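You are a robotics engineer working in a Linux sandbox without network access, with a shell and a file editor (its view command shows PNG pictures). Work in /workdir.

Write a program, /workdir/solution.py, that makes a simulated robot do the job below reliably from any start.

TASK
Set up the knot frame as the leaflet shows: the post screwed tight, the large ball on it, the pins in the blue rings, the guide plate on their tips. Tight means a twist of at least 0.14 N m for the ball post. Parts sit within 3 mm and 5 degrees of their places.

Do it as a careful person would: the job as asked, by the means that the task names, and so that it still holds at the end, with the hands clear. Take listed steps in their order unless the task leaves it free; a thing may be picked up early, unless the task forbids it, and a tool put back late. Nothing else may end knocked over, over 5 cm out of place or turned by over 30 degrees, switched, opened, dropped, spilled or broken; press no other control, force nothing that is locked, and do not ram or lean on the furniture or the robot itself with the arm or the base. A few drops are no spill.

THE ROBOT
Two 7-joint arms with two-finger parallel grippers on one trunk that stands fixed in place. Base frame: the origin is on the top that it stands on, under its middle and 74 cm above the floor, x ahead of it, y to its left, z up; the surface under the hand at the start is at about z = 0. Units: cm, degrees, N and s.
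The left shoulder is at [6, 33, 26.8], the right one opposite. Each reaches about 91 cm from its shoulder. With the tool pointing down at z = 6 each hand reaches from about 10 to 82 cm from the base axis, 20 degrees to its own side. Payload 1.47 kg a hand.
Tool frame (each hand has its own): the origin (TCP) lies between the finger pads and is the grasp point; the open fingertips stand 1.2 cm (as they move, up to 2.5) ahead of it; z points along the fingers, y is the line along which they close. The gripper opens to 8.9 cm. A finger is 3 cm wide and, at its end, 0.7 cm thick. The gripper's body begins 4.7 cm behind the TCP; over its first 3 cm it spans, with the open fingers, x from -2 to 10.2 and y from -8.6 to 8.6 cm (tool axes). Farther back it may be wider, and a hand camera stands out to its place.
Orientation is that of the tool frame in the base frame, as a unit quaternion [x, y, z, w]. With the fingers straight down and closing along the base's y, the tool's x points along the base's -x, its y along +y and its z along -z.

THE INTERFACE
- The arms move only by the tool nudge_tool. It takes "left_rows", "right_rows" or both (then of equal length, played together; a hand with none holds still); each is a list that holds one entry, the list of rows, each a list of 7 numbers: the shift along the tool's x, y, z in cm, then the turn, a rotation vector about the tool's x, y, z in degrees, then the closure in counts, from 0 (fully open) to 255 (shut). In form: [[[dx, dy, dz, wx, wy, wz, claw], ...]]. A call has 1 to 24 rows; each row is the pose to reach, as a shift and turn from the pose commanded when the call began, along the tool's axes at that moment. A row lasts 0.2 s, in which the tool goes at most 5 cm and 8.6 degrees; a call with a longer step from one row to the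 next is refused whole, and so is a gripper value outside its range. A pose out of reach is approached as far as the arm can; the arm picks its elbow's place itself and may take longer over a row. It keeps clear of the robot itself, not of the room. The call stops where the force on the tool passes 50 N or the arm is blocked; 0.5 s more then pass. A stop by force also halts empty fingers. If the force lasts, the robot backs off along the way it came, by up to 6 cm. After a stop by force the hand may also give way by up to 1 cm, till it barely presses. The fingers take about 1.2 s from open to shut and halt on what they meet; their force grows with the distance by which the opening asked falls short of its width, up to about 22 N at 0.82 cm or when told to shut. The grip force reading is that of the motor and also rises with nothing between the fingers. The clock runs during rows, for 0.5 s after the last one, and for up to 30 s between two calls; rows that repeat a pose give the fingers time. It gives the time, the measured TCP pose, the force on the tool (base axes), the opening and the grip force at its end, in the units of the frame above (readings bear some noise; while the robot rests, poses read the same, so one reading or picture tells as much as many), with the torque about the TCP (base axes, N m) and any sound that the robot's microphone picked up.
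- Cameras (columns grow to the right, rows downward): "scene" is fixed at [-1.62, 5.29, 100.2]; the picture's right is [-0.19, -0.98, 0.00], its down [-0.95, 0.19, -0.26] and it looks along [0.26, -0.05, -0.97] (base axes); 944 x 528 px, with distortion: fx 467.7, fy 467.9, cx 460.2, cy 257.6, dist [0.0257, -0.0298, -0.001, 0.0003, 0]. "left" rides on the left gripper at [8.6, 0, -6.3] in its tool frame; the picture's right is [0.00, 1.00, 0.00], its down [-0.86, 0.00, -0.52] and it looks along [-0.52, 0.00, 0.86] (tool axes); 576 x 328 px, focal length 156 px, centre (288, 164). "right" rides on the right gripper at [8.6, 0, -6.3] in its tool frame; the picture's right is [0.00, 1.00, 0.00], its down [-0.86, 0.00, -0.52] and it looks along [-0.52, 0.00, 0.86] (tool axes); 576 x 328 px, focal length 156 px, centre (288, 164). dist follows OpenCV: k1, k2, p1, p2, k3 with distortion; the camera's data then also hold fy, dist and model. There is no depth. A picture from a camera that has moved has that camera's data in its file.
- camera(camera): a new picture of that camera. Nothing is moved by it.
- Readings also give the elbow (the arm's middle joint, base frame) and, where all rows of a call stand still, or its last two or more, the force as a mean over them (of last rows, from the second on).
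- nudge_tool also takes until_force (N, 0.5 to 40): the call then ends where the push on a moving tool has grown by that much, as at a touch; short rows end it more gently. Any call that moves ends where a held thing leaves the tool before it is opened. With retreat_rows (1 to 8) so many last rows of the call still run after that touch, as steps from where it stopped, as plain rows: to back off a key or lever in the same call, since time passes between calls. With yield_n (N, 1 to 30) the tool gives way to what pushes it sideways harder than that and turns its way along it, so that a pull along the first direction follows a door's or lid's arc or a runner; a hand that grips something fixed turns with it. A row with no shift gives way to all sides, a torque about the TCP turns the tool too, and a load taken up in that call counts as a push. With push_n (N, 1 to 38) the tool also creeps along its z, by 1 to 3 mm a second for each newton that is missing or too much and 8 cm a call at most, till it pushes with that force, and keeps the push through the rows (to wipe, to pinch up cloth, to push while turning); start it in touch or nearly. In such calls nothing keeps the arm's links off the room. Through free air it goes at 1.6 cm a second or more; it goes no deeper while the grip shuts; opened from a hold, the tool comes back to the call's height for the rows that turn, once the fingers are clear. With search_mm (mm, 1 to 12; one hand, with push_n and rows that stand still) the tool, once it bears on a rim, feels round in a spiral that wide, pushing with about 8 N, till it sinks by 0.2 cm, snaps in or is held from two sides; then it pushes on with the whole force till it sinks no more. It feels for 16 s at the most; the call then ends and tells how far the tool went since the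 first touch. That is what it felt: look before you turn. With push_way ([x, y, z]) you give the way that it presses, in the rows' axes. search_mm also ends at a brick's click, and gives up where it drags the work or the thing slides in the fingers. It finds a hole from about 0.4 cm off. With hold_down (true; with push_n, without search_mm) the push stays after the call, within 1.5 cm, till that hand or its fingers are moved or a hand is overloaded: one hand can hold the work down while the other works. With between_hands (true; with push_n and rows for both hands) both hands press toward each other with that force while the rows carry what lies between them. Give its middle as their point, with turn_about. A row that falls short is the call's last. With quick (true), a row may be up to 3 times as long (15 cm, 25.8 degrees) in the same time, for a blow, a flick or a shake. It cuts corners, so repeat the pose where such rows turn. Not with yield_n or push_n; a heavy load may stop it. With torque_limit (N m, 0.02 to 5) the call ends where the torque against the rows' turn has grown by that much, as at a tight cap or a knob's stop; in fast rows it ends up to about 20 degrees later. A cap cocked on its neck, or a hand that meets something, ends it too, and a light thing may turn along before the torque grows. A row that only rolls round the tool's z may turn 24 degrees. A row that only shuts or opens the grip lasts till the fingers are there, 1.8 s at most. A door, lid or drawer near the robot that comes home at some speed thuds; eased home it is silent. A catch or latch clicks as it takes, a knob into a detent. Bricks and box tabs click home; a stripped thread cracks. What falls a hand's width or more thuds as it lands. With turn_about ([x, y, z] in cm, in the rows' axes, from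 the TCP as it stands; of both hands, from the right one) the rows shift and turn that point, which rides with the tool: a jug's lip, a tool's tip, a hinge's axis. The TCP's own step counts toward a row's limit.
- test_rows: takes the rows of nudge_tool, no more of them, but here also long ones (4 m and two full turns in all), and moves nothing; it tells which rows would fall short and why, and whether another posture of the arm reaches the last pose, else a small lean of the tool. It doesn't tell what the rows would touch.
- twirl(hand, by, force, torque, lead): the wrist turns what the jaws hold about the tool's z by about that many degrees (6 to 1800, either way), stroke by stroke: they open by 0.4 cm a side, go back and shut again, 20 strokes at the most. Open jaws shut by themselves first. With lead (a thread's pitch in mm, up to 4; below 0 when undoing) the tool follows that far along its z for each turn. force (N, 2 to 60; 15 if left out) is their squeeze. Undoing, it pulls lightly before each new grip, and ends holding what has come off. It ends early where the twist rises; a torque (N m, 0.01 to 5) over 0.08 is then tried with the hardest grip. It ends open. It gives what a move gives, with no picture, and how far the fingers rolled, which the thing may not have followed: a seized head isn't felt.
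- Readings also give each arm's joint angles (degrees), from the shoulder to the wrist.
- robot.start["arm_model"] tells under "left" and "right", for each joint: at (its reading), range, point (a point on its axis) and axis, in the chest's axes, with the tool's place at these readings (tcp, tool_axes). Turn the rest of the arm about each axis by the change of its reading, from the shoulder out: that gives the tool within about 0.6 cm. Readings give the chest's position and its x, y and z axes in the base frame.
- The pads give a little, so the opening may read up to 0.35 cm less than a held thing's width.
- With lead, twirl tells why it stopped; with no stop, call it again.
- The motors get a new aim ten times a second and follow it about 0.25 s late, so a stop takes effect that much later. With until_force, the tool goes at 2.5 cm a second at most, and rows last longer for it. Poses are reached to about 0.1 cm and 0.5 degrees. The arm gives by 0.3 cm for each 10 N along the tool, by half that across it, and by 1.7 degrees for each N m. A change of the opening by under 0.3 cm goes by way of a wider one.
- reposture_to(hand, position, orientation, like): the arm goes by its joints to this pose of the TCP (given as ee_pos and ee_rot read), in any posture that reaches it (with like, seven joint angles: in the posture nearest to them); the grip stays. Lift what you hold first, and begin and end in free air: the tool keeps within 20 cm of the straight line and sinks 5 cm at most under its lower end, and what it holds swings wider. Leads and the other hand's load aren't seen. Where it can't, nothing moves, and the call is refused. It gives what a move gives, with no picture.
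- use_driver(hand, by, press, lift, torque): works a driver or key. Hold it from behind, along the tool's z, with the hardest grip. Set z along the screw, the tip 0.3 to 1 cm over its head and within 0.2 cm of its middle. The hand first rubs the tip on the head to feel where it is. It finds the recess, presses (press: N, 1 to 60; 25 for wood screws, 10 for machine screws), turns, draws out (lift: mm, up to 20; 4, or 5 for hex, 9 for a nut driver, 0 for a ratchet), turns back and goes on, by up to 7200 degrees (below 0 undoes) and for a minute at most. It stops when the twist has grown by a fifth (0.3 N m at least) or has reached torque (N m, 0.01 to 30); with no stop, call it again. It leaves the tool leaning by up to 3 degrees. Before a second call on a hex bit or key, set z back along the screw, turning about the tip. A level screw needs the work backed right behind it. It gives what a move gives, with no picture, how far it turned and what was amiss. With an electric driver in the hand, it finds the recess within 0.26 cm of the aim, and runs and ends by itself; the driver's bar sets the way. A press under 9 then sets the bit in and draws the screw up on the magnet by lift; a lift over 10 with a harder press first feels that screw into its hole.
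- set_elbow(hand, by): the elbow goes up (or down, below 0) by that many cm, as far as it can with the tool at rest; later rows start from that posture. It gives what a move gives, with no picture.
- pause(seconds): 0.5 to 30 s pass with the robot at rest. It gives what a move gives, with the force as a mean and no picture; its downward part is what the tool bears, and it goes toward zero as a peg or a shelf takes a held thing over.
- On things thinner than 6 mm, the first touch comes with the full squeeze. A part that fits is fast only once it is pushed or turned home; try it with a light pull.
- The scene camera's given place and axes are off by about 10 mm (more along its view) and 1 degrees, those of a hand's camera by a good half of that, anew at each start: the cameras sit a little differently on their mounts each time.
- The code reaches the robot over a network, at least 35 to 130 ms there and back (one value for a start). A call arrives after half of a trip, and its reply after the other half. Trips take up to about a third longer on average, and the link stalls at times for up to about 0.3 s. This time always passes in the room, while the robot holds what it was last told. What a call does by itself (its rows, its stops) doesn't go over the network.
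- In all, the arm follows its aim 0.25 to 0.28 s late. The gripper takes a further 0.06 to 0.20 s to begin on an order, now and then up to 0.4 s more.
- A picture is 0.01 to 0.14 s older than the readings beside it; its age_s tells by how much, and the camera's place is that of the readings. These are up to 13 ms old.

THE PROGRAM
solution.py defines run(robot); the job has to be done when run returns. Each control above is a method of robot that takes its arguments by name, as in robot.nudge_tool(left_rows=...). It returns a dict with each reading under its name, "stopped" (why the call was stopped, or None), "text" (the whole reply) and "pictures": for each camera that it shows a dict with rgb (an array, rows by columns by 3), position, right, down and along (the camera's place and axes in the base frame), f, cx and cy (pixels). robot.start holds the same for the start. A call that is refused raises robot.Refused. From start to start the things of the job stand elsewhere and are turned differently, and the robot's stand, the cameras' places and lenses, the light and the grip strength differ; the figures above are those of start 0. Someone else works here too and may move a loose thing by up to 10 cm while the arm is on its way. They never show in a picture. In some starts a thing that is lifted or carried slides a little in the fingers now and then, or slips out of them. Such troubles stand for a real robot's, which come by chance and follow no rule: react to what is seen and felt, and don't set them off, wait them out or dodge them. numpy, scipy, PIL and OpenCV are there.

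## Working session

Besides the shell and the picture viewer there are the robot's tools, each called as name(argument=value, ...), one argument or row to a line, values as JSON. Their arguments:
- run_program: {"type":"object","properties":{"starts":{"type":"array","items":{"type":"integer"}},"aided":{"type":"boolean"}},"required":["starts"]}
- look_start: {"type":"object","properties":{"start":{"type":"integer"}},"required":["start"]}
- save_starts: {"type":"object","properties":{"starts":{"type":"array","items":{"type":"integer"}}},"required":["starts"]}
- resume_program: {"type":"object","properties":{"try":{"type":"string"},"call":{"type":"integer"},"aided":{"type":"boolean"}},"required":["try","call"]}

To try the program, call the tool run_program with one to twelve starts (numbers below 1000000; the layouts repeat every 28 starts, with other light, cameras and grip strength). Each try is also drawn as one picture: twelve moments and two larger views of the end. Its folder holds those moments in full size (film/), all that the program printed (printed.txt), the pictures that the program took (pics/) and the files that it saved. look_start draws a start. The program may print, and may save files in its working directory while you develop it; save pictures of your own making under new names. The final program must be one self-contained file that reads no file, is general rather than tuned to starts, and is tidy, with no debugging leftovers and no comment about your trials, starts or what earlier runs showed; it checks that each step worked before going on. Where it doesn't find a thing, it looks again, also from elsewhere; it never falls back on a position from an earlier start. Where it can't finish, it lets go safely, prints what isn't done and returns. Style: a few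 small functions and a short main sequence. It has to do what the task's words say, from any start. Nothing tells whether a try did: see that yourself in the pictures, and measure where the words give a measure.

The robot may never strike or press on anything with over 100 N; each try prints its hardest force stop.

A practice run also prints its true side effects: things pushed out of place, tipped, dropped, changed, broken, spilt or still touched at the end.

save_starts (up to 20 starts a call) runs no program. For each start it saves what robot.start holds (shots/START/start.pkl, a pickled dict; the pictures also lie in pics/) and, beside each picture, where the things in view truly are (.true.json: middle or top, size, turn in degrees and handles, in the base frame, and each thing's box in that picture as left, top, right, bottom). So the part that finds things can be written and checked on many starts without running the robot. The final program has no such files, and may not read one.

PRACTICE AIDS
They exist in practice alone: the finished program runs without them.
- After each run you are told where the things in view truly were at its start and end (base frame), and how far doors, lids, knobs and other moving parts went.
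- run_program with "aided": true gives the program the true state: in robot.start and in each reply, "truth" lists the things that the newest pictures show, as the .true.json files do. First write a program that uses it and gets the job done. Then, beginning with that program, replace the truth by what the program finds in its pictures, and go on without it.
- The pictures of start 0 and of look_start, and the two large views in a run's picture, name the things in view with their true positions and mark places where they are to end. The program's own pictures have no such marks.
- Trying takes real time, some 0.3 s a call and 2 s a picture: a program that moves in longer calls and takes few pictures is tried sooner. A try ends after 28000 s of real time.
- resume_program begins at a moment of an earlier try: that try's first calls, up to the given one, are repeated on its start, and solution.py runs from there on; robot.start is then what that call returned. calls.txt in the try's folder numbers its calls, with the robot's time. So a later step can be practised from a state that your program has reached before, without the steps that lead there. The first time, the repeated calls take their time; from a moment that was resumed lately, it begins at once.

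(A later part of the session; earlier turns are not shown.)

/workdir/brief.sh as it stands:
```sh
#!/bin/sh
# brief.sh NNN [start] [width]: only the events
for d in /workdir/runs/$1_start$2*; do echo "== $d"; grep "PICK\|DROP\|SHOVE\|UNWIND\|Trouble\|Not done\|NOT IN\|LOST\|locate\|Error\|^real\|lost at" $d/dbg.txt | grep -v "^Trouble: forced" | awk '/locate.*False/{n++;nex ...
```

run_program(
  starts=[173,183,186,187,190,193,185,170,172,175,180,191],
  aided=true,
)

```text
start 173: the program ran to its end; ended at 688 s after 329 calls; force stops 0; side effects: none; picture: runs/034_start173/film.png
truly, at the start (base frame, cm): pin block middle [34.9, 12.3, 1.3], turned -59.0 degrees; large core ball middle [35.0, -15.5, 1.9], turned -29.0 degrees; frame pin middle [26.5, -19.2, 6.2], turned 90.0 degrees; frame pin middle [30.0, -21.0, 6.2], turned 90.0 degrees; frame pin middle [33.6, -22.9, 6.2], turned 90.0 degrees; frame pin middle [37.1, -24.8, 6.2], turned 90.0 degrees; guide plate middle [38.0, 1.8, 0.5], turned 109.0 degrees; ball post middle [45.8, -4.8, 1.6], turned 173.0 degrees; small core ball middle [40.3, -12.9, 2.1], turned 90.0 degrees; knot frame leaflet middle [60.4, -4.5, 13.3], turned -84.0 degrees; spindle cap middle [43.8, 24.0, 0.9], turned -90.0 degrees; thumb nut middle [37.8, 25.0, 0.8], turned -90.0 degrees; red buckle tongue middle [27.9, 22.2, 0.7], turned -10.0 degrees; short post middle [37.1, 33.7, 3.1], turned 96.0 degrees
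truly, at the end (base frame, cm): pin block middle [28.3, -5.9, 2.5], turned -90.0 degrees; large core ball middle [28.3, -6.0, 8.6], turned -25.0 degrees; frame pin middle [26.3, -3.9, 7.0], turned 168.0 degrees; frame pin middle [26.3, -8.0, 7.0], turned -147.0 degrees; frame pin middle [30.2, -4.0, 7.0], turned 124.0 degrees; frame pin middle [30.3, -8.0, 7.0], turned 124.0 degrees; guide plate middle [28.3, -6.0, 11.7], turned 90.0 degrees; ball post middle [28.3, -6.0, 5.3], turned 42.0 degrees; orange bobbin middle [45.3, 61.5, 2.2], turned 90.0 degrees; cuff loom bed middle [30.4, 50.0, 2.1], turned -90.0 degrees; bobbin spindle middle [44.8, 52.6, 4.2], turned 90.0 degrees; bobbin spindle middle [44.8, 47.4, 4.2], turned 90.0 degrees

start 183: the program ran to its end; ended at 1470 s after 743 calls; force stops 0; side effects: none; picture: runs/034_start183/film.png
truly, at the start (base frame, cm): pin block middle [38.6, 19.7, 1.3], turned -125.0 degrees; large core ball middle [48.5, -19.4, 1.9], turned 86.0 degrees; frame pin middle [26.5, -9.2, 6.2], turned 90.0 degrees; frame pin middle [30.0, -11.0, 6.2], turned 90.0 degrees; frame pin middle [33.6, -12.9, 6.2], turned 90.0 degrees; frame pin middle [37.1, -14.8, 6.2], turned 90.0 degrees; guide plate middle [20.3, 18.1, 0.5], turned -70.0 degrees; ball post middle [40.3, 10.9, 1.6], turned -157.0 degrees; knot frame leaflet middle [57.0, 8.2, 13.3], turned -87.0 degrees; spindle cap middle [43.8, 34.0, 0.9], turned -90.0 degrees; thumb nut middle [37.8, 35.0, 0.8], turned -90.0 degrees; red buckle tongue middle [27.9, 32.2, 0.7], turned -10.0 degrees; small core ball middle [40.3, -2.9, 2.1], turned 90.0 degrees; short post middle [37.1, 43.7, 3.1], turned 96.0 degrees; green bobbin middle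 [45.3, 48.5, 2.2], turned 90.0 degrees
truly, at the end (base frame, cm): pin block middle [28.3, 4.1, 2.5], turned -180.0 degrees; large core ball middle [28.3, 4.0, 8.6], turned 69.0 degrees; frame pin middle [26.2, 2.0, 7.0], turned 167.0 degrees; frame pin middle [26.2, 6.0, 7.0], turned -146.0 degrees; frame pin middle [30.3, 2.0, 7.0], turned 125.0 degrees; frame pin middle [30.3, 6.0, 7.0], turned 98.0 degrees; guide plate middle [28.2, 4.0, 11.7], turned -180.0 degrees; ball post middle [28.3, 4.0, 5.3], turned -180.0 degrees; cuff loom bed middle [30.4, 60.0, 2.1], turned -90.0 degrees; long post middle [37.0, 78.5, 3.1], turned -95.0 degrees; bobbin spindle middle [44.8, 62.6, 4.2], turned 90.0 degrees; orange bobbin middle [45.3, 71.5, 2.2], turned 90.0 degrees; bobbin spindle middle [44.8, 57.4, 4.2], turned 90.0 degrees; green bobbin middle [45.3, 48.5, 2.2], turned 90.0 degrees; short post middle [37.1, 43.7, 3.1], turned 96.0 degrees

start 186: the program ran to its end; ended at 720 s after 344 calls; force stops 0; side effects: none; picture: runs/034_start186/film.png
truly, at the start (base frame, cm): pin block middle [12.1, 14.6, 1.3], turned 37.0 degrees; large core ball middle [11.9, 0.3, 1.9], turned 54.0 degrees; frame pin middle [21.5, -14.2, 6.2], turned 90.0 degrees; frame pin middle [25.0, -16.1, 6.2], turned 90.0 degrees; frame pin middle [28.6, -17.9, 6.2], turned 90.0 degrees; frame pin middle [32.1, -19.8, 6.2], turned 90.0 degrees; guide plate middle [23.6, 19.1, 0.5], turned 173.0 degrees; ball post middle [15.8, -17.0, 1.6], turned 34.0 degrees; spindle cap middle [38.8, 29.0, 0.9], turned -90.0 degrees; knot frame leaflet middle [54.8, -7.8, 13.3], turned -82.0 degrees; thumb nut middle [32.8, 30.0, 0.8], turned -90.0 degrees;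 small core ball middle [35.3, -7.9, 2.1], turned 90.0 degrees; short post middle [32.1, 38.7, 3.1], turned 96.0 degrees; red buckle tongue middle [22.9, 27.2, 0.7], turned -10.0 degrees; green bobbin middle [40.3, 43.5, 2.2], turned 90.0 degrees; bobbin spindle middle [39.8, 52.4, 4.2], turned 90.0 degrees
truly, at the end (base frame, cm): pin block middle [23.3, -1.0, 2.5], turned 0.0 degrees; large core ball middle [23.3, -1.0, 8.6], turned 87.0 degrees; frame pin middle [21.3, -3.0, 7.0], turned 167.0 degrees; frame pin middle [21.3, 1.0, 7.0], turned -148.0 degrees; frame pin middle [25.3, -3.0, 7.0], turned 122.0 degrees; frame pin middle [25.3, 1.0, 7.0], turned 123.0 degrees; guide plate middle [23.3, -1.1, 11.7], turned -180.0 degrees; ball post middle [23.3, -1.0, 5.3], turned 27.0 degrees; orange bobbin middle [40.3, 66.5, 2.2], turned 90.0 degrees; bobbin spindle middle [39.8, 57.6, 4.2], turned 90.0 degrees; cuff loom bed middle [25.4, 55.0, 2.1], turned -90.0 degrees; bobbin spindle middle [39.8, 52.4, 4.2], turned 90.0 degrees; cuff loom leaflet middle [58.6, 55.0, 13.3], turned -90.0 degrees; green bobbin middle [40.3, 43.5, 2.2], turned 90.0 degrees

start 187: the program ran to its end; ended at 797 s after 393 calls; force stops 0; side effects: none; picture: runs/034_start187/film.png
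truly, at the start (base frame, cm): pin block middle [18.5, 14.0, 1.3], turned -165.0 degrees; large core ball middle [38.5, -16.9, 1.9], turned -76.0 degrees; frame pin middle [21.5, -14.2, 6.2], turned 90.0 degrees; frame pin middle [25.0, -16.1, 6.2], turned 90.0 degrees; frame pin middle [28.6, -17.9, 6.2], turned 90.0 degrees; frame pin middle [32.1, -19.8, 6.2], turned 90.0 degrees; guide plate middle [12.5, -6.9, 0.5], turned 17.0 degrees; ball post middle [41.1, 15.9, 1.6], turned 5.0 degrees; knot frame leaflet middle [55.5, 7.2, 13.3], turned -94.0 degrees; small core ball middle [35.3, -7.9, 2.1], turned 90.0 degrees; spindle cap middle [38.8, 29.0, 0.9], turned -90.0 degrees; thumb nut middle [32.8, 30.0, 0.8], turned -90.0 degrees
truly, at the end (base frame, cm): pin block middle [23.3, -1.0, 2.5], turned 180.0 degrees; large core ball middle [23.3, -1.0, 8.6], turned -33.0 degrees; frame pin middle [21.3, -3.0, 7.0], turned 167.0 degrees; frame pin middle [21.4, 1.0, 7.0], turned -147.0 degrees; frame pin middle [25.3, -3.0, 7.0], turned 123.0 degrees; frame pin middle [25.4, 1.0, 7.0], turned 121.0 degrees; guide plate middle [23.3, -1.0, 11.7], turned 0.0 degrees; ball post middle [23.3, -1.0, 5.3], turned 31.0 degrees; long post middle [32.0, 73.5, 3.1], turned -95.0 degrees; orange bobbin middle [40.3, 66.5, 2.2], turned 90.0 degrees; bobbin spindle middle [39.8, 57.6, 4.2], turned 90.0 degrees; cuff loom bed middle [25.4, 55.0, 2.1], turned -90.0 degrees; bobbin spindle middle [39.8, 52.4, 4.2], turned 90.0 degrees; cuff loom leaflet middle [58.6, 55.0, 13.3], turned -90.0 degrees; green bobbin middle [40.3, 43.5, 2.2], turned 90.0 degrees

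start 190: the program ran to its end; ended at 760 s after 357 calls; force stops 0; side effects: none; picture: runs/034_start190/film.png
truly, at the start (base frame, cm): pin block middle [17.4, 11.0, 1.3], turned -111.0 degrees; large core ball middle [29.6, 16.2, 1.9], turned 175.0 degrees; frame pin middle [16.5, -19.2, 6.2], turned 90.0 degrees; frame pin middle [20.0, -21.1, 6.2], turned 90.0 degrees; frame pin middle [23.6, -22.9, 6.2], turned 90.0 degrees; frame pin middle [27.1, -24.8, 6.2], turned 90.0 degrees; guide plate middle [5.0, -12.5, 0.5], turned 97.0 degrees; ball post middle [2.7, 7.5, 1.6], turned -95.0 degrees; knot frame leaflet middle [50.5, -3.8, 13.3], turned -100.0 degrees; small core ball middle [30.3, -12.9, 2.1], turned 90.0 degrees; spindle cap middle [33.8, 24.0, 0.9], turned -90.0 degrees
truly, at the end (base frame, cm): pin block middle [18.3, -6.0, 2.5], turned -90.0 degrees; large core ball middle [18.3, -6.0, 8.6], turned 142.0 degrees; frame pin middle [16.3, -8.0, 7.0], turned -179.0 degrees; frame pin middle [16.3, -4.0, 7.0], turned -148.0 degrees; frame pin middle [20.3, -8.0, 7.0], turned 122.0 degrees; frame pin middle [20.3, -4.0, 7.0], turned 144.0 degrees; guide plate middle [18.3, -5.9, 11.7], turned 90.0 degrees; ball post middle [18.3, -6.0, 5.3], turned -76.0 degrees; long post middle [27.0, 68.5, 3.1], turned -95.0 degrees; orange bobbin middle [35.3, 61.5, 2.2], turned 90.0 degrees; bobbin spindle middle [34.8, 52.6, 4.2], turned 90.0 degrees; bobbin spindle middle [34.8, 47.4, 4.2], turned 90.0 degrees; cuff loom bed middle [20.4, 50.0, 2.1], turned -90.0 degrees; cuff loom leaflet middle [53.7, 50.0, 13.3], turned -90.0 degrees

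start 193: the program ran to its end; ended at 990 s after 514 calls; force stops 0; side effects: none; picture: runs/034_start193/film.png
truly, at the start (base frame, cm): pin block middle [14.2, 8.3, 1.3], turned -121.0 degrees; large core ball middle [8.7, -1.4, 1.9], turned -76.0 degrees; frame pin middle [26.5, -9.2, 6.2], turned 90.0 degrees; frame pin middle [30.0, -11.0, 6.2], turned 90.0 degrees; frame pin middle [33.6, -12.9, 6.2], turned 90.0 degrees; frame pin middle [37.1, -14.8, 6.2], turned 90.0 degrees; guide plate middle [37.2, 21.3, 0.5], turned 52.0 degrees; ball post middle [35.2, -7.3, 1.6], turned 88.0 degrees; knot frame leaflet middle [53.6, -5.5, 13.3], turned -91.0 degrees; small core ball middle [40.3, -2.9, 2.1], turned 90.0 degrees; thumb nut middle [37.8, 35.0, 0.8], turned -90.0 degrees; spindle cap middle [43.8, 34.0, 0.9], turned -90.0 degrees; red buckle tongue middle [27.9, 32.2, 0.7], turned -10.0 degrees; short post middle [37.1, 43.7, 3.1], turned 96.0 degrees; green bobbin middle [45.3, 48.5, 2.2], turned 90.0 degrees; bobbin spindle middle [44.8, 57.4, 4.2], turned 90.0 degrees
truly, at the end (base frame, cm): pin block middle [28.3, 4.0, 2.5], turned -180.0 degrees; large core ball middle [28.3, 4.0, 8.6], turned -116.0 degrees; frame pin middle [26.3, 6.0, 7.0], turned 168.0 degrees; frame pin middle [26.3, 2.0, 7.0], turned -148.0 degrees; frame pin middle [30.3, 6.0, 7.0], turned 123.0 degrees; frame pin middle [30.3, 2.0, 7.0], turned 122.0 degrees; guide plate middle [28.3, 3.9, 11.7], turned 0.0 degrees; ball post middle [28.3, 4.0, 5.3], turned -132.0 degrees; cuff loom bed middle [30.4, 60.0, 2.1], turned -90.0 degrees; long post middle [37.0, 78.5, 3.1], turned -95.0 degrees; bobbin spindle middle [44.8, 62.6, 4.2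], turned 90.0 degrees; orange bobbin middle [45.3, 71.5, 2.2], turned 90.0 degrees; bobbin spindle middle [44.8, 57.4, 4.2], turned 90.0 degrees; green bobbin middle [45.3, 48.5, 2.2], turned 90.0 degrees; short post middle [37.1, 43.7, 3.1], turned 96.0 degrees

start 185: the program ran to its end; ended at 805 s after 399 calls; force stops 0; side effects: none; picture: runs/034_start185/film.png
truly, at the start (base frame, cm): pin block middle [8.0, 9.8, 1.3], turned 136.0 degrees; large core ball middle [20.7, -23.9, 1.9], turned 104.0 degrees; frame pin middle [21.5, -19.2, 6.2], turned 90.0 degrees; frame pin middle [25.0, -21.1, 6.2], turned 90.0 degrees; frame pin middle [28.6, -22.9, 6.2], turned 90.0 degrees; frame pin middle [32.1, -24.8, 6.2], turned 90.0 degrees; guide plate middle [12.2, -12.1, 0.5], turned 34.0 degrees; ball post middle [27.0, 12.2, 1.6], turned 57.0 degrees; knot frame leaflet middle [56.0, 0.6, 13.3], turned -90.0 degrees; small core ball middle [35.3, -12.9, 2.1], turned 90.0 degrees; spindle cap middle [38.8, 24.0, 0.9], turned -90.0 degrees
truly, at the end (base frame, cm): pin block middle [23.3, -6.0, 2.5], turned 90.0 degrees; large core ball middle [23.3, -6.0, 8.6], turned 116.0 degrees; frame pin middle [21.2, -8.0, 7.0], turned 167.0 degrees; frame pin middle [21.2, -4.0, 7.0], turned -148.0 degrees; frame pin middle [25.3, -7.9, 7.0], turned 123.0 degrees; frame pin middle [25.3, -4.0, 7.0], turned 132.0 degrees; guide plate middle [23.3, -5.9, 11.7], turned -90.0 degrees; ball post middle [23.3, -6.0, 5.3], turned 40.0 degrees; long post middle [32.0, 68.5, 3.1], turned -95.0 degrees; orange bobbin middle [40.3, 61.5, 2.2], turned 90.0 degrees; bobbin spindle middle [39.8, 52.6, 4.2], turned 90.0 degrees; cuff loom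 bed middle [25.4, 50.0, 2.1], turned -90.0 degrees; bobbin spindle middle [39.8, 47.4, 4.2], turned 90.0 degrees

start 170: the program ran to its end; ended at 713 s after 337 calls; force stops 0; side effects: none; picture: runs/034_start170/film.png
truly, at the start (base frame, cm): pin block middle [29.4, 7.9, 1.3], turned 156.0 degrees; large core ball middle [28.3, 17.4, 1.9], turned -135.0 degrees; frame pin middle [21.5, -19.2, 6.2], turned 90.0 degrees; frame pin middle [25.0, -21.1, 6.2], turned 90.0 degrees; frame pin middle [28.6, -22.9, 6.2], turned 90.0 degrees; frame pin middle [32.1, -24.8, 6.2], turned 90.0 degrees; guide plate middle [15.6, 5.1, 0.5], turned -180.0 degrees; ball post middle [30.5, -15.8, 1.6], turned -23.0 degrees; knot frame leaflet middle [56.0, -11.0, 13.3], turned -99.0 degrees; spindle cap middle [38.8, 24.0, 0.9], turned -90.0 degrees; small core ball middle [35.3, -12.9, 2.1], turned 90.0 degrees; thumb nut middle [32.8, 25.0, 0.8], turned -90.0 degrees; red buckle tongue middle [22.9, 22.2, 0.7], turned -10.0 degrees; short post middle [32.1, 33.7, 3.1], turned 96.0 degrees; green bobbin middle [40.3, 38.5, 2.2], turned 90.0 degrees
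truly, at the end (base frame, cm): pin block middle [23.3, -6.0, 2.5], turned -180.0 degrees; large core ball middle [23.3, -6.0, 8.6], turned 171.0 degrees; frame pin middle [21.3, -4.0, 7.0], turned 168.0 degrees; frame pin middle [21.3, -8.0, 7.0], turned -146.0 degrees; frame pin middle [25.3, -4.0, 7.0], turned 122.0 degrees; frame pin middle [25.3, -8.0, 7.0], turned 133.0 degrees; guide plate middle [23.3, -6.0, 11.7], turned -180.0 degrees; ball post middle [23.3, -6.0, 5.3], turned -5.0 degrees; long post middle [32.0, 68.5, 3.1], turned -95.0 degrees; orange bobbin middle [40.3, 61.5, 2.2], turned 90.0 degrees; bobbin spindle middle [39.8, 52.6, 4.2], turned 90.0 degrees; cuff loom bed middle [25.4, 50.0, 2.1], turned -90.0 degrees; bobbin spindle middle [39.8, 47.4, 4.2], turned 90.0 degrees

start 172: the program ran to its end; ended at 713 s after 341 calls; force stops 0; side effects: none; picture: runs/034_start172/film.png
truly, at the start (base frame, cm): pin block middle [34.1, 15.9, 1.3], turned 123.0 degrees; large core ball middle [37.5, -13.7, 1.9], turned 95.0 degrees; frame pin middle [21.5, -14.2, 6.2], turned 90.0 degrees; frame pin middle [25.0, -16.1, 6.2], turned 90.0 degrees; frame pin middle [28.6, -17.9, 6.2], turned 90.0 degrees; frame pin middle [32.1, -19.8, 6.2], turned 90.0 degrees; guide plate middle [11.0, -10.8, 0.5], turned -39.0 degrees; ball post middle [24.7, 16.2, 1.6], turned 42.0 degrees; knot frame leaflet middle [53.1, -8.7, 13.3], turned -93.0 degrees; small core ball middle [35.3, -7.9, 2.1], turned 90.0 degrees; spindle cap middle [38.8, 29.0, 0.9], turned -90.0 degrees; thumb nut middle [32.8, 30.0, 0.8], turned -90.0 degrees; red buckle tongue middle [22.9, 27.2, 0.7], turned -10.0 degrees; short post middle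 [32.1, 38.7, 3.1], turned 96.0 degrees
truly, at the end (base frame, cm): pin block middle [23.3, -1.0, 2.5], turned 90.0 degrees; large core ball middle [23.3, -1.0, 8.6], turned 90.0 degrees; frame pin middle [21.3, -2.9, 7.0], turned 167.0 degrees; frame pin middle [21.3, 1.0, 7.0], turned -147.0 degrees; frame pin middle [25.3, -3.0, 7.0], turned 123.0 degrees; frame pin middle [25.3, 1.0, 7.0], turned 122.0 degrees; guide plate middle [23.3, -0.9, 11.7], turned 0.0 degrees; ball post middle [23.3, -1.0, 5.3], turned -2.0 degrees; long post middle [32.0, 73.5, 3.1], turned -95.0 degrees; orange bobbin middle [40.3, 66.5, 2.2], turned 90.0 degrees; bobbin spindle middle [39.8, 57.6, 4.2], turned 90.0 degrees; cuff loom bed middle [25.4, 55.0, 2.1], turned -90.0 degrees; bobbin spindle middle [39.8, 52.4, 4.2], turned 90.0 degrees; cuff loom leaflet middle [58.6, 55.0, 13.3], turned -90.0 degrees; green bobbin middle [40.3, 43.5, 2.2], turned 90.0 degrees

start 175: the program ran to its end; ended at 1098 s after 580 calls; force stops 0; side effects: none; picture: runs/034_start175/film.png
truly, at the start (base frame, cm): pin block middle [28.3, 20.8, 1.3], turned -113.0 degrees; large core ball middle [33.4, -6.0, 1.9], turned -110.0 degrees; frame pin middle [26.5, -9.2, 6.2], turned 90.0 degrees; frame pin middle [30.0, -11.0, 6.2], turned 90.0 degrees; frame pin middle [33.6, -12.9, 6.2], turned 90.0 degrees; frame pin middle [37.1, -14.8, 6.2], turned 90.0 degrees; guide plate middle [14.3, 22.9, 0.5], turned -161.0 degrees; ball post middle [17.7, -9.1, 1.6], turned -14.0 degrees; small core ball middle [40.3, -2.9, 2.1], turned 90.0 degrees; knot frame leaflet middle [55.9, 2.6, 13.3], turned -96.0 degrees; thumb nut middle [37.8, 35.0, 0.8], turned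 -90.0 degrees; spindle cap middle [43.8, 34.0, 0.9], turned -90.0 degrees; red buckle tongue middle [27.9, 32.2, 0.7], turned -10.0 degrees; short post middle [37.1, 43.7, 3.1], turned 96.0 degrees; green bobbin middle [45.3, 48.5, 2.2], turned 90.0 degrees
truly, at the end (base frame, cm): pin block middle [28.3, 4.0, 2.5], turned -90.0 degrees; large core ball middle [28.3, 4.0, 8.6], turned 165.0 degrees; frame pin middle [26.3, 2.0, 7.0], turned 78.0 degrees; frame pin middle [26.3, 6.0, 7.0], turned -33.0 degrees; frame pin middle [30.3, 2.0, 7.0], turned 123.0 degrees; frame pin middle [30.3, 6.0, 7.0], turned 99.0 degrees; guide plate middle [28.3, 3.9, 11.7], turned -180.0 degrees; ball post middle [28.3, 4.0, 5.3], turned 2.0 degrees; cuff loom bed middle [30.4, 60.0, 2.1], turned -90.0 degrees; long post middle [37.0, 78.5, 3.1], turned -95.0 degrees; bobbin spindle middle [44.8, 62.6, 4.2], turned 90.0 degrees; orange bobbin middle [45.3, 71.5, 2.2], turned 90.0 degrees; bobbin spindle middle [44.8, 57.4, 4.2], turned 90.0 degrees; green bobbin middle [45.3, 48.5, 2.2], turned 90.0 degrees; short post middle [37.2, 44.3, 3.1], turned 92.0 degrees

start 180: the program ran to its end; ended at 702 s after 336 calls; force stops 0; side effects: none; picture: runs/034_start180/film.png
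truly, at the start (base frame, cm): pin block middle [19.2, -17.1, 1.3], turned 71.0 degrees; large core ball middle [38.1, -32.8, 1.9], turned 73.0 degrees; frame pin middle [26.5, -19.2, 6.2], turned 90.0 degrees; frame pin middle [30.0, -21.0, 6.2], turned 90.0 degrees; frame pin middle [33.6, -22.9, 6.2], turned 90.0 degrees; frame pin middle [37.1, -24.8, 6.2], turned 90.0 degrees; guide plate middle [28.8, 7.3, 0.5], turned 5.0 degrees; ball post middle [12.6, -2.6, 1.6], turned 119.0 degrees; knot frame leaflet middle [58.1, -5.0, 13.3], turned -89.0 degrees; small core ball middle [40.3, -12.9, 2.1], turned 90.0 degrees; spindle cap middle [43.8, 24.0, 0.9], turned -90.0 degrees; thumb nut middle [37.8, 25.0, 0.8], turned -90.0 degrees; red buckle tongue middle [27.9, 22.2, 0.7], turned -10.0 degrees; short post middle [37.1, 33.7, 3.1], turned 96.0 degrees
truly, at the end (base frame, cm): pin block middle [28.3, -6.0, 2.5], turned 0.0 degrees; large core ball middle [28.3, -6.0, 8.6], turned 79.0 degrees; frame pin middle [26.3, -4.0, 7.0], turned 168.0 degrees; frame pin middle [26.3, -8.1, 7.0], turned -146.0 degrees; frame pin middle [30.3, -4.0, 7.0], turned 122.0 degrees; frame pin middle [30.3, -8.1, 7.0], turned 123.0 degrees; guide plate middle [28.2, -6.0, 11.7], turned 0.0 degrees; ball post middle [28.3, -6.0, 5.3], turned 112.0 degrees; orange bobbin middle [45.3, 61.5, 2.2], turned 90.0 degrees; cuff loom bed middle [30.4, 50.0, 2.1], turned -90.0 degrees; bobbin spindle middle [44.8, 52.6, 4.2], turned 90.0 degrees; bobbin spindle middle [44.8, 47.4, 4.2], turned 90.0 degrees

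start 191: the program ran to its end; ended at 1917 s after 1036 calls; force stops 0; side effects: none; picture: runs/034_start191/film.png
truly, at the start (base frame, cm): pin block middle [5.6, -17.7, 1.3], turned -78.0 degrees; large core ball middle [18.6, -6.1, 3.1], turned 35.0 degrees; frame pin middle [16.5, -14.2, 6.2], turned 90.0 degrees; frame pin middle [20.0, -16.1, 6.2], turned 90.0 degrees; frame pin middle [23.6, -17.9, 6.2], turned 90.0 degrees; frame pin middle [27.1, -19.8, 6.2], turned 90.0 degrees; guide plate middle [20.1, 13.7, 0.5], turned 158.0 degrees; ball post middle [17.0, -28.2, 1.6], turned 73.0 degrees; knot frame leaflet middle [50.2, 3.2, 13.3], turned -100.0 degrees; small core ball middle [30.3, -7.9, 2.1], turned 90.0 degrees
truly, at the end (base frame, cm): pin block middle [18.3, -1.0, 2.5], turned -90.0 degrees; large core ball middle [18.3, -1.0, 8.6], turned -19.0 degrees; frame pin middle [16.3, -3.0, 7.0], turned -41.0 degrees; frame pin middle [16.3, 1.0, 7.0], turned -147.0 degrees; frame pin middle [20.3, -3.0, 7.0], turned 124.0 degrees; frame pin middle [20.3, 1.0, 7.0], turned 132.0 degrees; guide plate middle [18.3, -1.0, 11.7], turned 180.0 degrees; ball post middle [18.3, -1.0, 5.3], turned -172.0 degrees; long post middle [27.0, 73.5, 3.1], turned -95.0 degrees; orange bobbin middle [35.3, 66.5, 2.2], turned 90.0 degrees; bobbin spindle middle [34.8, 57.6, 4.2], turned 90.0 degrees; bobbin spindle middle [34.8, 52.4, 4.2], turned 90.0 degrees; cuff loom bed middle [20.4, 55.0, 2.1], turned -90.0 degrees; cuff loom leaflet middle [53.6, 55.0, 13.3], turned -90.0 degrees; green bobbin middle [35.3, 43.5, 2.2], turned 90.0 degrees
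```

```bash
cd /workdir && for s in 175 183 193; do ./brief.sh 034 $s 170 | grep -v "^\[[0-9]*\] PICK pin at .* 6.15\|UNWIND" | head -50; done
```

```text
== /workdir/runs/034_start175
[112] PICK pin block at 28.3 20.8 1.25 left yaw 157 lean 0,-0 room 3.0
[165] PICK ball post at 17.7 -9.15 1.60 left yaw 150 lean 0,0 room 2.1
[223] PICK ball post at 28.2 4.00 5.81 left yaw 128 lean -0,0 room 1.5
[364] PICK large ball at 33.4 -6.06 1.90 left yaw 60 lean 0,0 room 0.3
[491]     lost at 26.9 -2.56 26.8 aim 26.2 5.98 16.8 gap 0.03  14 (left hand): the held thing left the tool; the commanded pose is now the measured 
Trouble: the pin is not in the fingers
[509]   confirm3 large ball 0.01 LOST err -7.01 -34.3 6.69
   (2 not found)
[585]   locate pin 27.6 -2.61 2.67 tilt 66 err 0.04 -0.31 0.07 tilt 66.4/67
[585] PICK large ball at 35.3 38.3 1.90 left yaw -90 lean 0,0 room 0.3
[636] PICK pin at 27.6 -2.61 2.67 left yaw 98 lean -0,-15 room 0.3
Trouble: something is in the way to the pin
[696]   locate pin 27.6 -2.58 2.66 tilt 67 err 0.03 -0.28 0.06 tilt 66.5/67
[712] PICK pin at 27.6 -2.58 2.66 right yaw -82 lean -0,15 room 0.5
[1035] PICK guide plate at 14.2 22.9 0.50 left yaw 109 lean -0,-15 room 3.0
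real 724
== /workdir/runs/034_start183
[108] PICK pin block at 38.7 19.8 1.25 left yaw -125 lean 0,-0 room 3.0
[119]   confirm1 pin block 0.01 LOST err -1.55 -5.50 -0.05 yaw -0.3
Trouble: the pin block does not lie as it did
[147]   locate pin block 40.1 25.2 1.25 tilt 0 err -0.02 0 -0.05 yaw -0.3
[147] PICK pin block at 40.1 25.2 1.25 left yaw -124 lean 0,0 room 1.6
[204] PICK ball post at 40.3 10.9 1.60 left yaw 120 lean 0,0 room 2.4
[282] PICK ball post at 28.2 3.99 5.85 left yaw 128 lean 0,0 room 1.5
[448] PICK large ball at 48.5 -19.4 1.90 right yaw -90 lean 0,0 room 1.7
[584]     lost at 27.6 -0.05 25.8 aim 26.2 6.02 16.8 gap 0.0  19 (right hand): the held thing left the tool; the commanded pose is now the measured
Trouble: the pin is not in the fingers
[638]   locate pin 24.3 -3.45 1.44 tilt 79 err 0.16 -0.25 -0.06 tilt 79.5/79
[638] SHOVE pin 24.3 -3.45 1.44
[717]   locate pin 24.8 -4.27 1.64 tilt 77 err 0.74 -0.97 0.24 tilt 77.4/80
[717] SHOVE pin 24.8 -4.27 1.64
[798]   locate pin 24.6 -4.00 0.40 tilt 90 err 0.51 -0.70 -1.00 tilt 90.0/80
[798] SHOVE pin 24.6 -4.00 0.40
[878]   locate pin 20.9 -0.47 1.65 tilt 77 err -0.02 0.23 0.45 tilt 77.4/100
[878] PICK pin at 20.9 -0.47 1.65 right yaw -39 lean 0,-15 room 1.5
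[908]     lost at 20.7 1.24 13.4 aim 34.0 -3.89 20.0 gap 0.0  18 (right hand): the held thing left the tool; the commanded pose is now the measured
Trouble: the pin is not in the fingers
[964]   locate pin 15.9 -6.04 0.40 tilt 90 err 0.24 -0.24 0 tilt 90.0/90
[970] PICK pin at 15.9 -6.04 0.40 right yaw -125 lean 0,0 room 1.9
[1310] PICK guide plate at 20.2 18.1 0.50 left yaw -160 lean 0,-0 room 2.5
[1336]     lost at 27.0 11.1 17.8 aim 28.2 4.07 17.5 gap 0.0  12 (left hand): the held thing left the tool; the commanded pose is now the measured 
Trouble: the guide plate is not in the fingers
   (1 not found)
[1395]   locate guide plate 23.0 15.6 0.50 tilt 0 err -0.02 0 0 yaw -0.1
[1401] PICK guide plate at 23.0 15.6 0.50 left yaw -80 lean 0,0 room 3.0
real 930
== /workdir/runs/034_start193
[93] PICK pin block at 14.1 8.28 1.25 right yaw -121 lean -0,0 room 2.4
[102]   confirm1 pin block 0 LOST err 6.00 -7.35 -0.05 yaw -5.9
Trouble: the pin block does not lie as it did
[151]   locate pin block 8.22 15.5 1.25 tilt 0 err 0.02 -0.04 -0.05 yaw 0.3
[156] PICK pin block at 8.22 15.5 1.25 left yaw 155 lean 0,-0 room 3.0
Trouble: something is in the way to the pin block
[212]   locate pin block 8.23 15.5 1.25 tilt 0 err 0.03 -0.02 -0.05 yaw 0.3
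[218] PICK pin block at 8.23 15.5 1.25 left yaw -25 lean 0,-0 room 3.0
Trouble: something is in the way to the pin block
[277]   locate pin block 8.22 15.5 1.25 tilt 0 err 0.02 -0.04 -0.05 yaw 0.4
[296] PICK pin block at 8.22 15.5 1.25 right yaw -25 lean 0,30 room 3.0
[366] PICK ball post at 35.2 -7.39 1.60 right yaw 75 lean 0,0 room 0.7
[422] PICK ball post at 28.3 4.00 5.76 right yaw -121 lean -0,0 room 1.6
[566] PICK large ball at 8.61 -1.38 1.90 right yaw 180 lean 0,-30 room 1.5
[862] PICK guide plate at 37.2 21.3 0.50 left yaw 142 lean 0,-0 room 3.0
[879]     lost at 36.9 21.3 4.39 aim 37.0 21.3 4.28 gap 0.0  6 (left hand): the held thing left the tool; the commanded pose is now the measured o
Trouble: the guide plate is not in the fingers
[927]   locate guide plate 37.0 21.2 0.50 tilt 0 err -0.01 -0.02 0 yaw -0.1
[927] PICK guide plate at 37.0 21.2 0.50 left yaw -129 lean 0,0 room 3.0
real 686
```

```bash
cd /workdir && ./brief.sh 034 191 170 | grep -v UNWIND | head -70; grep -H Trouble runs/034_start1{73,86,87,90,85,70,72,80}/dbg.txt | cut -c10-120
```

```text
== /workdir/runs/034_start191
[87] PICK large ball at 18.6 -6.07 3.10 right yaw -60 lean 0,0 room 1.0
[145]   locate large ball 32.0 9.99 1.90 tilt 0 err -0.04 -0.01 0
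[169]   locate large ball 32.0 10.0 1.90 tilt 0 err -0.04 0 0
[324] SHOVE pin block 5.54 -17.7 1.25
[399]   locate pin block 8.53 -18.1 1.25 tilt 0 err 0.03 -0.04 -0.05 yaw -0.7
[413] PICK pin block at 8.53 -18.1 1.25 right yaw -95 lean 0,-15 room 0.4
[470] PICK ball post at 16.9 -28.2 1.60 right yaw 180 lean 0,-15 room 2.9
[481]   confirm1 ball post 0 LOST err -3.90 -4.15 0
Trouble: the ball post does not lie as it did
[561]   locate ball post 20.9 -23.9 1.60 tilt 0 err 0.02 0.01 0
[561] PICK ball post at 20.9 -23.9 1.60 right yaw 105 lean 0,0 room 0.7
[626] PICK ball post at 18.3 -1.00 5.81 right yaw -111 lean 0,0 room 1.5
[767] PICK large ball at 32.0 10.0 1.90 right yaw -120 lean 0,0 room 3.0
[817] PICK pin at 16.4 -14.2 6.15 right yaw -30 lean 0,0 room 2.5
[842]     lost at 16.2 -5.27 25.3 aim 16.3 -3.04 16.9 gap 0.0  13 (right hand): the held thing left the tool; the commanded pose is now the measured
Trouble: the pin is not in the fingers
[900]   locate pin 15.6 -8.06 1.61 tilt 78 err 0.24 -0.26 0.11 tilt 77.8/78
[900] SHOVE pin 15.6 -8.06 1.61
[970]   locate pin 15.8 -8.39 1.48 tilt 79 err 0.42 -0.59 -0.02 tilt 79.1/78
[970] SHOVE pin 15.8 -8.39 1.48
[1068]   locate pin 15.7 -8.33 1.34 tilt 81 err 0.29 -0.33 -0.16 tilt 80.5/79
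[1068] SHOVE pin 15.7 -8.33 1.34
[1101]     lost at 20.2 -10.4 2.57 aim 20.2 -10.5 4.32 gap 0.0 
Trouble: the left hand does not get where it should
[1168]   locate pin 16.7 -9.89 1.38 tilt 80 err 0.15 -0.39 0.18 tilt 80.1/82
[1168] SHOVE pin 16.7 -9.89 1.38
[1267]   locate pin 16.5 -9.56 1.30 tilt 81 err -0.08 -0.06 0.10 tilt 81.0/82
[1267] SHOVE pin 16.5 -9.56 1.30
[1335]   locate pin 15.5 -8.22 1.66 tilt 77 err 0.29 -0.52 0.06 tilt 77.2/78
[1335] SHOVE pin 15.5 -8.22 1.66
[1354]     lost at 19.9 -10.4 2.48 aim 20.0 -10.4 4.37 gap 0.0 
Trouble: the right hand does not get where it should
[1406]   locate pin 15.3 -9.21 1.73 tilt 82 err -0.15 -0.11 0.43 tilt 81.8/81
[1406] SHOVE pin 15.3 -9.21 1.73
[1476]   locate pin 15.8 -9.57 1.44 tilt 80 err 0.38 -0.47 0.14 tilt 79.6/81
[1476] SHOVE pin 15.8 -9.57 1.44
[1547]   locate pin 13.9 -6.97 1.85 tilt 89 err -0.08 -0.17 0.25 tilt 89.3/90
[1547] PICK pin at 13.9 -6.97 1.85 right yaw -55 lean 0,0 room 0.3
[1678] PICK pin at 20.0 -16.1 6.15 right yaw 150 lean 0,0 room 2.5
[1736] PICK pin at 23.5 -17.9 6.15 right yaw 150 lean 0,0 room 2.5
[1788] PICK pin at 27.1 -19.8 6.15 right yaw -135 lean 0,0 room 3.0
[1845] PICK guide plate at 20.0 13.7 0.50 right yaw -112 lean 0,15 room 2.7
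real 1202
start187/dbg.txt:Trouble: the ball post is not in the fingers
start185/dbg.txt:Trouble: the ball post does not lie as it did
```

```bash
cd /workdir && grep -B3 "in the way" runs/034_*/dbg.txt runs/032_*/dbg.txt runs/028_*/dbg.txt | cut -c6-200; awk -F'[][ ]' '$2>=60 && $2<=420' runs/034_start191/dbg.txt | cut -c1-130 | awk '!(/unreachable/ && n++>12)' | head -40
```

```text
034_start175/dbg.txt-[644 v81]   confirm1 pin 0.87 moved 0.37 err 0.04 -0.16 -0.27 tilt 66.4/67 head 98/36.0
034_start175/dbg.txt-[647 v82]   confirm1 pin 0.85 moved 0.38 err 0.05 -0.01 -0.62 tilt 66.4/67 head 98/36.0
034_start175/dbg.txt-[650 v82]     stop 27.82 -2.69 3.79 aim 27.70 -2.65 3.28 F [-0.3, -0.2, 0.9] gap 3.47 
034_start175/dbg.txt:Trouble: something is in the way to the pin

034_start193/dbg.txt-[118 v17]   locate pin block True [0.73, 0.73, 0.73, 0.26, 0.26, 0.28, -0.07, -0.0] 8.18 15.59 1.25 tilt 0 err -0.02 -0.01 -0.05 yaw 0.1 1.1s
034_start193/dbg.txt-[151 v20]   locate pin block True [0.78, 0.78, 0.78, 0.32, 0.32, 0.17, -0.21, 0.78] 8.22 15.56 1.25 tilt 0 err 0.02 -0.04 -0.05 yaw 0.3 3.4s
034_start193/dbg.txt-[156 v20] PICK pin block at 8.22 15.56 1.25 left yaw 155 lean 0,-0 open 8.2 room 3.0 real 131
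034_start193/dbg.txt:Trouble: something is in the way to the pin block

034_start193/dbg.txt-[192 v25]   locate pin block True [0.64, 0.64, 0.64, 0.29, 0.23, 0.32, -0.06, 0.64] 8.15 15.57 1.25 tilt 0 err -0.05 -0.03 -0.05 yaw -0.3 1.2s
034_start193/dbg.txt-[212 v28]   locate pin block True [0.78, 0.78, 0.78, 0.17, 0.36, 0.19, -0.21, 0.78] 8.23 15.58 1.25 tilt 0 err 0.03 -0.02 -0.05 yaw 0.3 2.5s
034_start193/dbg.txt-[218 v28] PICK pin block at 8.23 15.58 1.25 left yaw -25 lean 0,-0 open 8.2 room 3.0 real 175
034_start193/dbg.txt:Trouble: something is in the way to the pin block

032_start142/dbg.txt-[120 v17]   ends 0.00 -0.02 0.14
032_start142/dbg.txt-[141 v20]   confirm3 pin block 0.86 moved 0.10 err 0.01 -0.02 0.03 yaw -0.1
032_start142/dbg.txt-[147 v20] PICK ball post at 30.48 -15.83 1.60 right yaw -150 lean 0,0 open 3.5 room 0.8 real 157
032_start142/dbg.txt:Trouble: something is in the way to the ball post

028_start2/dbg.txt-[606 v66]   twirl True the twist at the wrist rose to the torque asked for
028_start2/dbg.txt-[634 v69]   confirm3 ball post 0.96 moved 0.49 err 0.00 0.02 0.02
028_start2/dbg.txt-[634 v69] PICK large ball at 28.35 17.44 1.90 left yaw 120 lean 0,0 open 6.4 room 2.8 real 620
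028_start2/dbg.txt:Trouble: something is in the way to the large ball

028_start2/dbg.txt-[1130 v119]     unreachable left 3 20.43 -21.90 13.23 -3 [0. 0.]
028_start2/dbg.txt-[1135 v120]   locate pin True [0.77] 22.59 -21.74 2.66 tilt 88 err 0.39 -0.04 0.06 tilt 88.4/90 head 62/-29.0 0.3s
028_start2/dbg.txt-[1145 v120] PICK pin at 22.59 -21.74 2.66 left yaw 62 lean 0,0 open 3.4 room 1.8 real 1001
028_start2/dbg.txt:Trouble: something is in the way to the pin
[87 v12] SURVEY 0.06 -0.23 0.49 0.20 0.85 -0.29 | 0.02 -0.34 -0.10 -0.01 0.31 0.11 |
[87 v12] PICK large ball at 18.60 -6.07 3.10 right yaw -60 lean 0,0 open 6.4 room 1.0 real 91
[119 v17]   grip 0.83 change -0.01 -0.01 0.25 err -0.02 -0.06 0.04
[122 v17]   ease to 32.00 10.00 2.20 yaw -122 lean 0,5
[126 v17]   ends 0.05 0.00 -0.24
[145 v20]   locate large ball True [0.78, 0.78, -0.06, 0.78] 32.06 9.99 1.90 tilt 0 err -0.04 -0.01 0.00 1.0s
[154 v20]   UNWIND right [-108.   51.  152.  133.  -21.   94.   22.] [ 26. -42.  -1. 134.  -0.  88.  -5.] True
[169 v23]   locate large ball True [0.86, -0.05, 0.86] 32.06 10.00 1.90 tilt 0 err -0.04 -0.00 0.00 0.3s
[169 v23]     unreachable right 2 5.86 -17.73 3.15 12 [ 0. 15.]
[169 v23]     unreachable right 5 4.93 -17.92 3.31 -168 [-0. 30.]
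[169 v23]     unreachable right 5 4.93 -17.92 3.31 12 [  0. -30.]
[169 v23]     unreachable right 5 4.68 -17.98 3.29 -168 [-0. 45.]
[184 v23]     unreachable left 7 18.32 1.91 14.01 90 [-0. 15.]
[184 v23]     unreachable left 7 15.40 -1.00 14.01 180 [-0. 15.]
[184 v23]     unreachable left 7 21.23 -1.00 14.01 0 [-0. 15.]
[184 v23]     unreachable left 4 4.93 -17.92 3.31 -168 [-0. 30.]
[184 v23]     unreachable left 5 4.68 -17.98 3.29 -168 [-0. 45.]
[184 v23]     unreachable left 2 4.93 -17.92 3.31 12 [  0. -30.]
[197 v23]     unreachable right 7 31.00 17.09 13.11 -90 [-0. 15.]
[197 v23]     unreachable right 7 30.00 17.26 13.11 -110 [-0. 15.]
[197 v23]     unreachable right 7 30.00 17.26 13.11 -110 [-0. 15.]
[324 v23] SHOVE pin block 5.54 -17.79 1.25
[359 v23]   shoved True
[390 v26]   locate pin block True [0.76, 0.76, 0.76, 0.34, 0.4, 0.4, -0.21, 0.65] 8.58 -18.12 1.25 tilt 0 err 0.08 -0.02 -0.05 yaw
[399 v28]   locate pin block True [0.82, 0.33, 0.82, 0.47, 0.17, 0.47, -0.06, 0.83] 8.53 -18.14 1.25 tilt 0 err 0.03 -0.04 -0.05 y
[413 v28] PICK pin block at 8.53 -18.14 1.25 right yaw -95 lean 0,-15 open 6.9 room 0.4 real 327
```

```bash
cd /workdir; ls; wc -l src/*.py; cat build.sh
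```

```text
aid.py
ba.py
brief.sh
build.sh
c0.npy
col.py
e1.py
ed.py
lib0.py
logs.py
o.png
o1.txt
o2.txt
off.py
old
pics
pins.py
runs
scen
sheet.py
shots
show.sh
solution.py
src
start0
strips.py
t1.py
t10.py
t11.py
t12.py
t13.py
t14.py
t15.py
t16.py
t17.py
t18.py
t19.py
t2.py
t20.py
t21.py
t22.py
t23.py
t24.py
t25.py
t26.py
t27.py
t28.py
t29.py
t3.py
t30.py
t31.py
t32.py
t33.py
t34.py
t35.py
t36.py
t37.py
t38.py
t39.py
t4.py
t40.py
t41.py
t42.py
t43.py
t5.py
t50.py
t51.py
t52.py
t53.py
t54.py
t55.py
t6.py
t7.py
t8.py
t9.py
tools_view.py
v
  283 src/a_shapes.py
  401 src/c1_see.py
  141 src/c2_hand.py
  158 src/d_plan.py
  251 src/e_bench.py
  317 src/f_job.py
  120 src/z_debug.py
 1671 total
#!/bin/sh
# build.sh final | dev [scenario file]
cd /workdir
cat src/a_shapes.py src/c1_see.py src/c2_hand.py src/d_plan.py src/e_bench.py src/f_job.py > solution.py
[ "$1" = dev ] && cat src/z_debug.py $2 >> solution.py
python3 -c "import solution"
```

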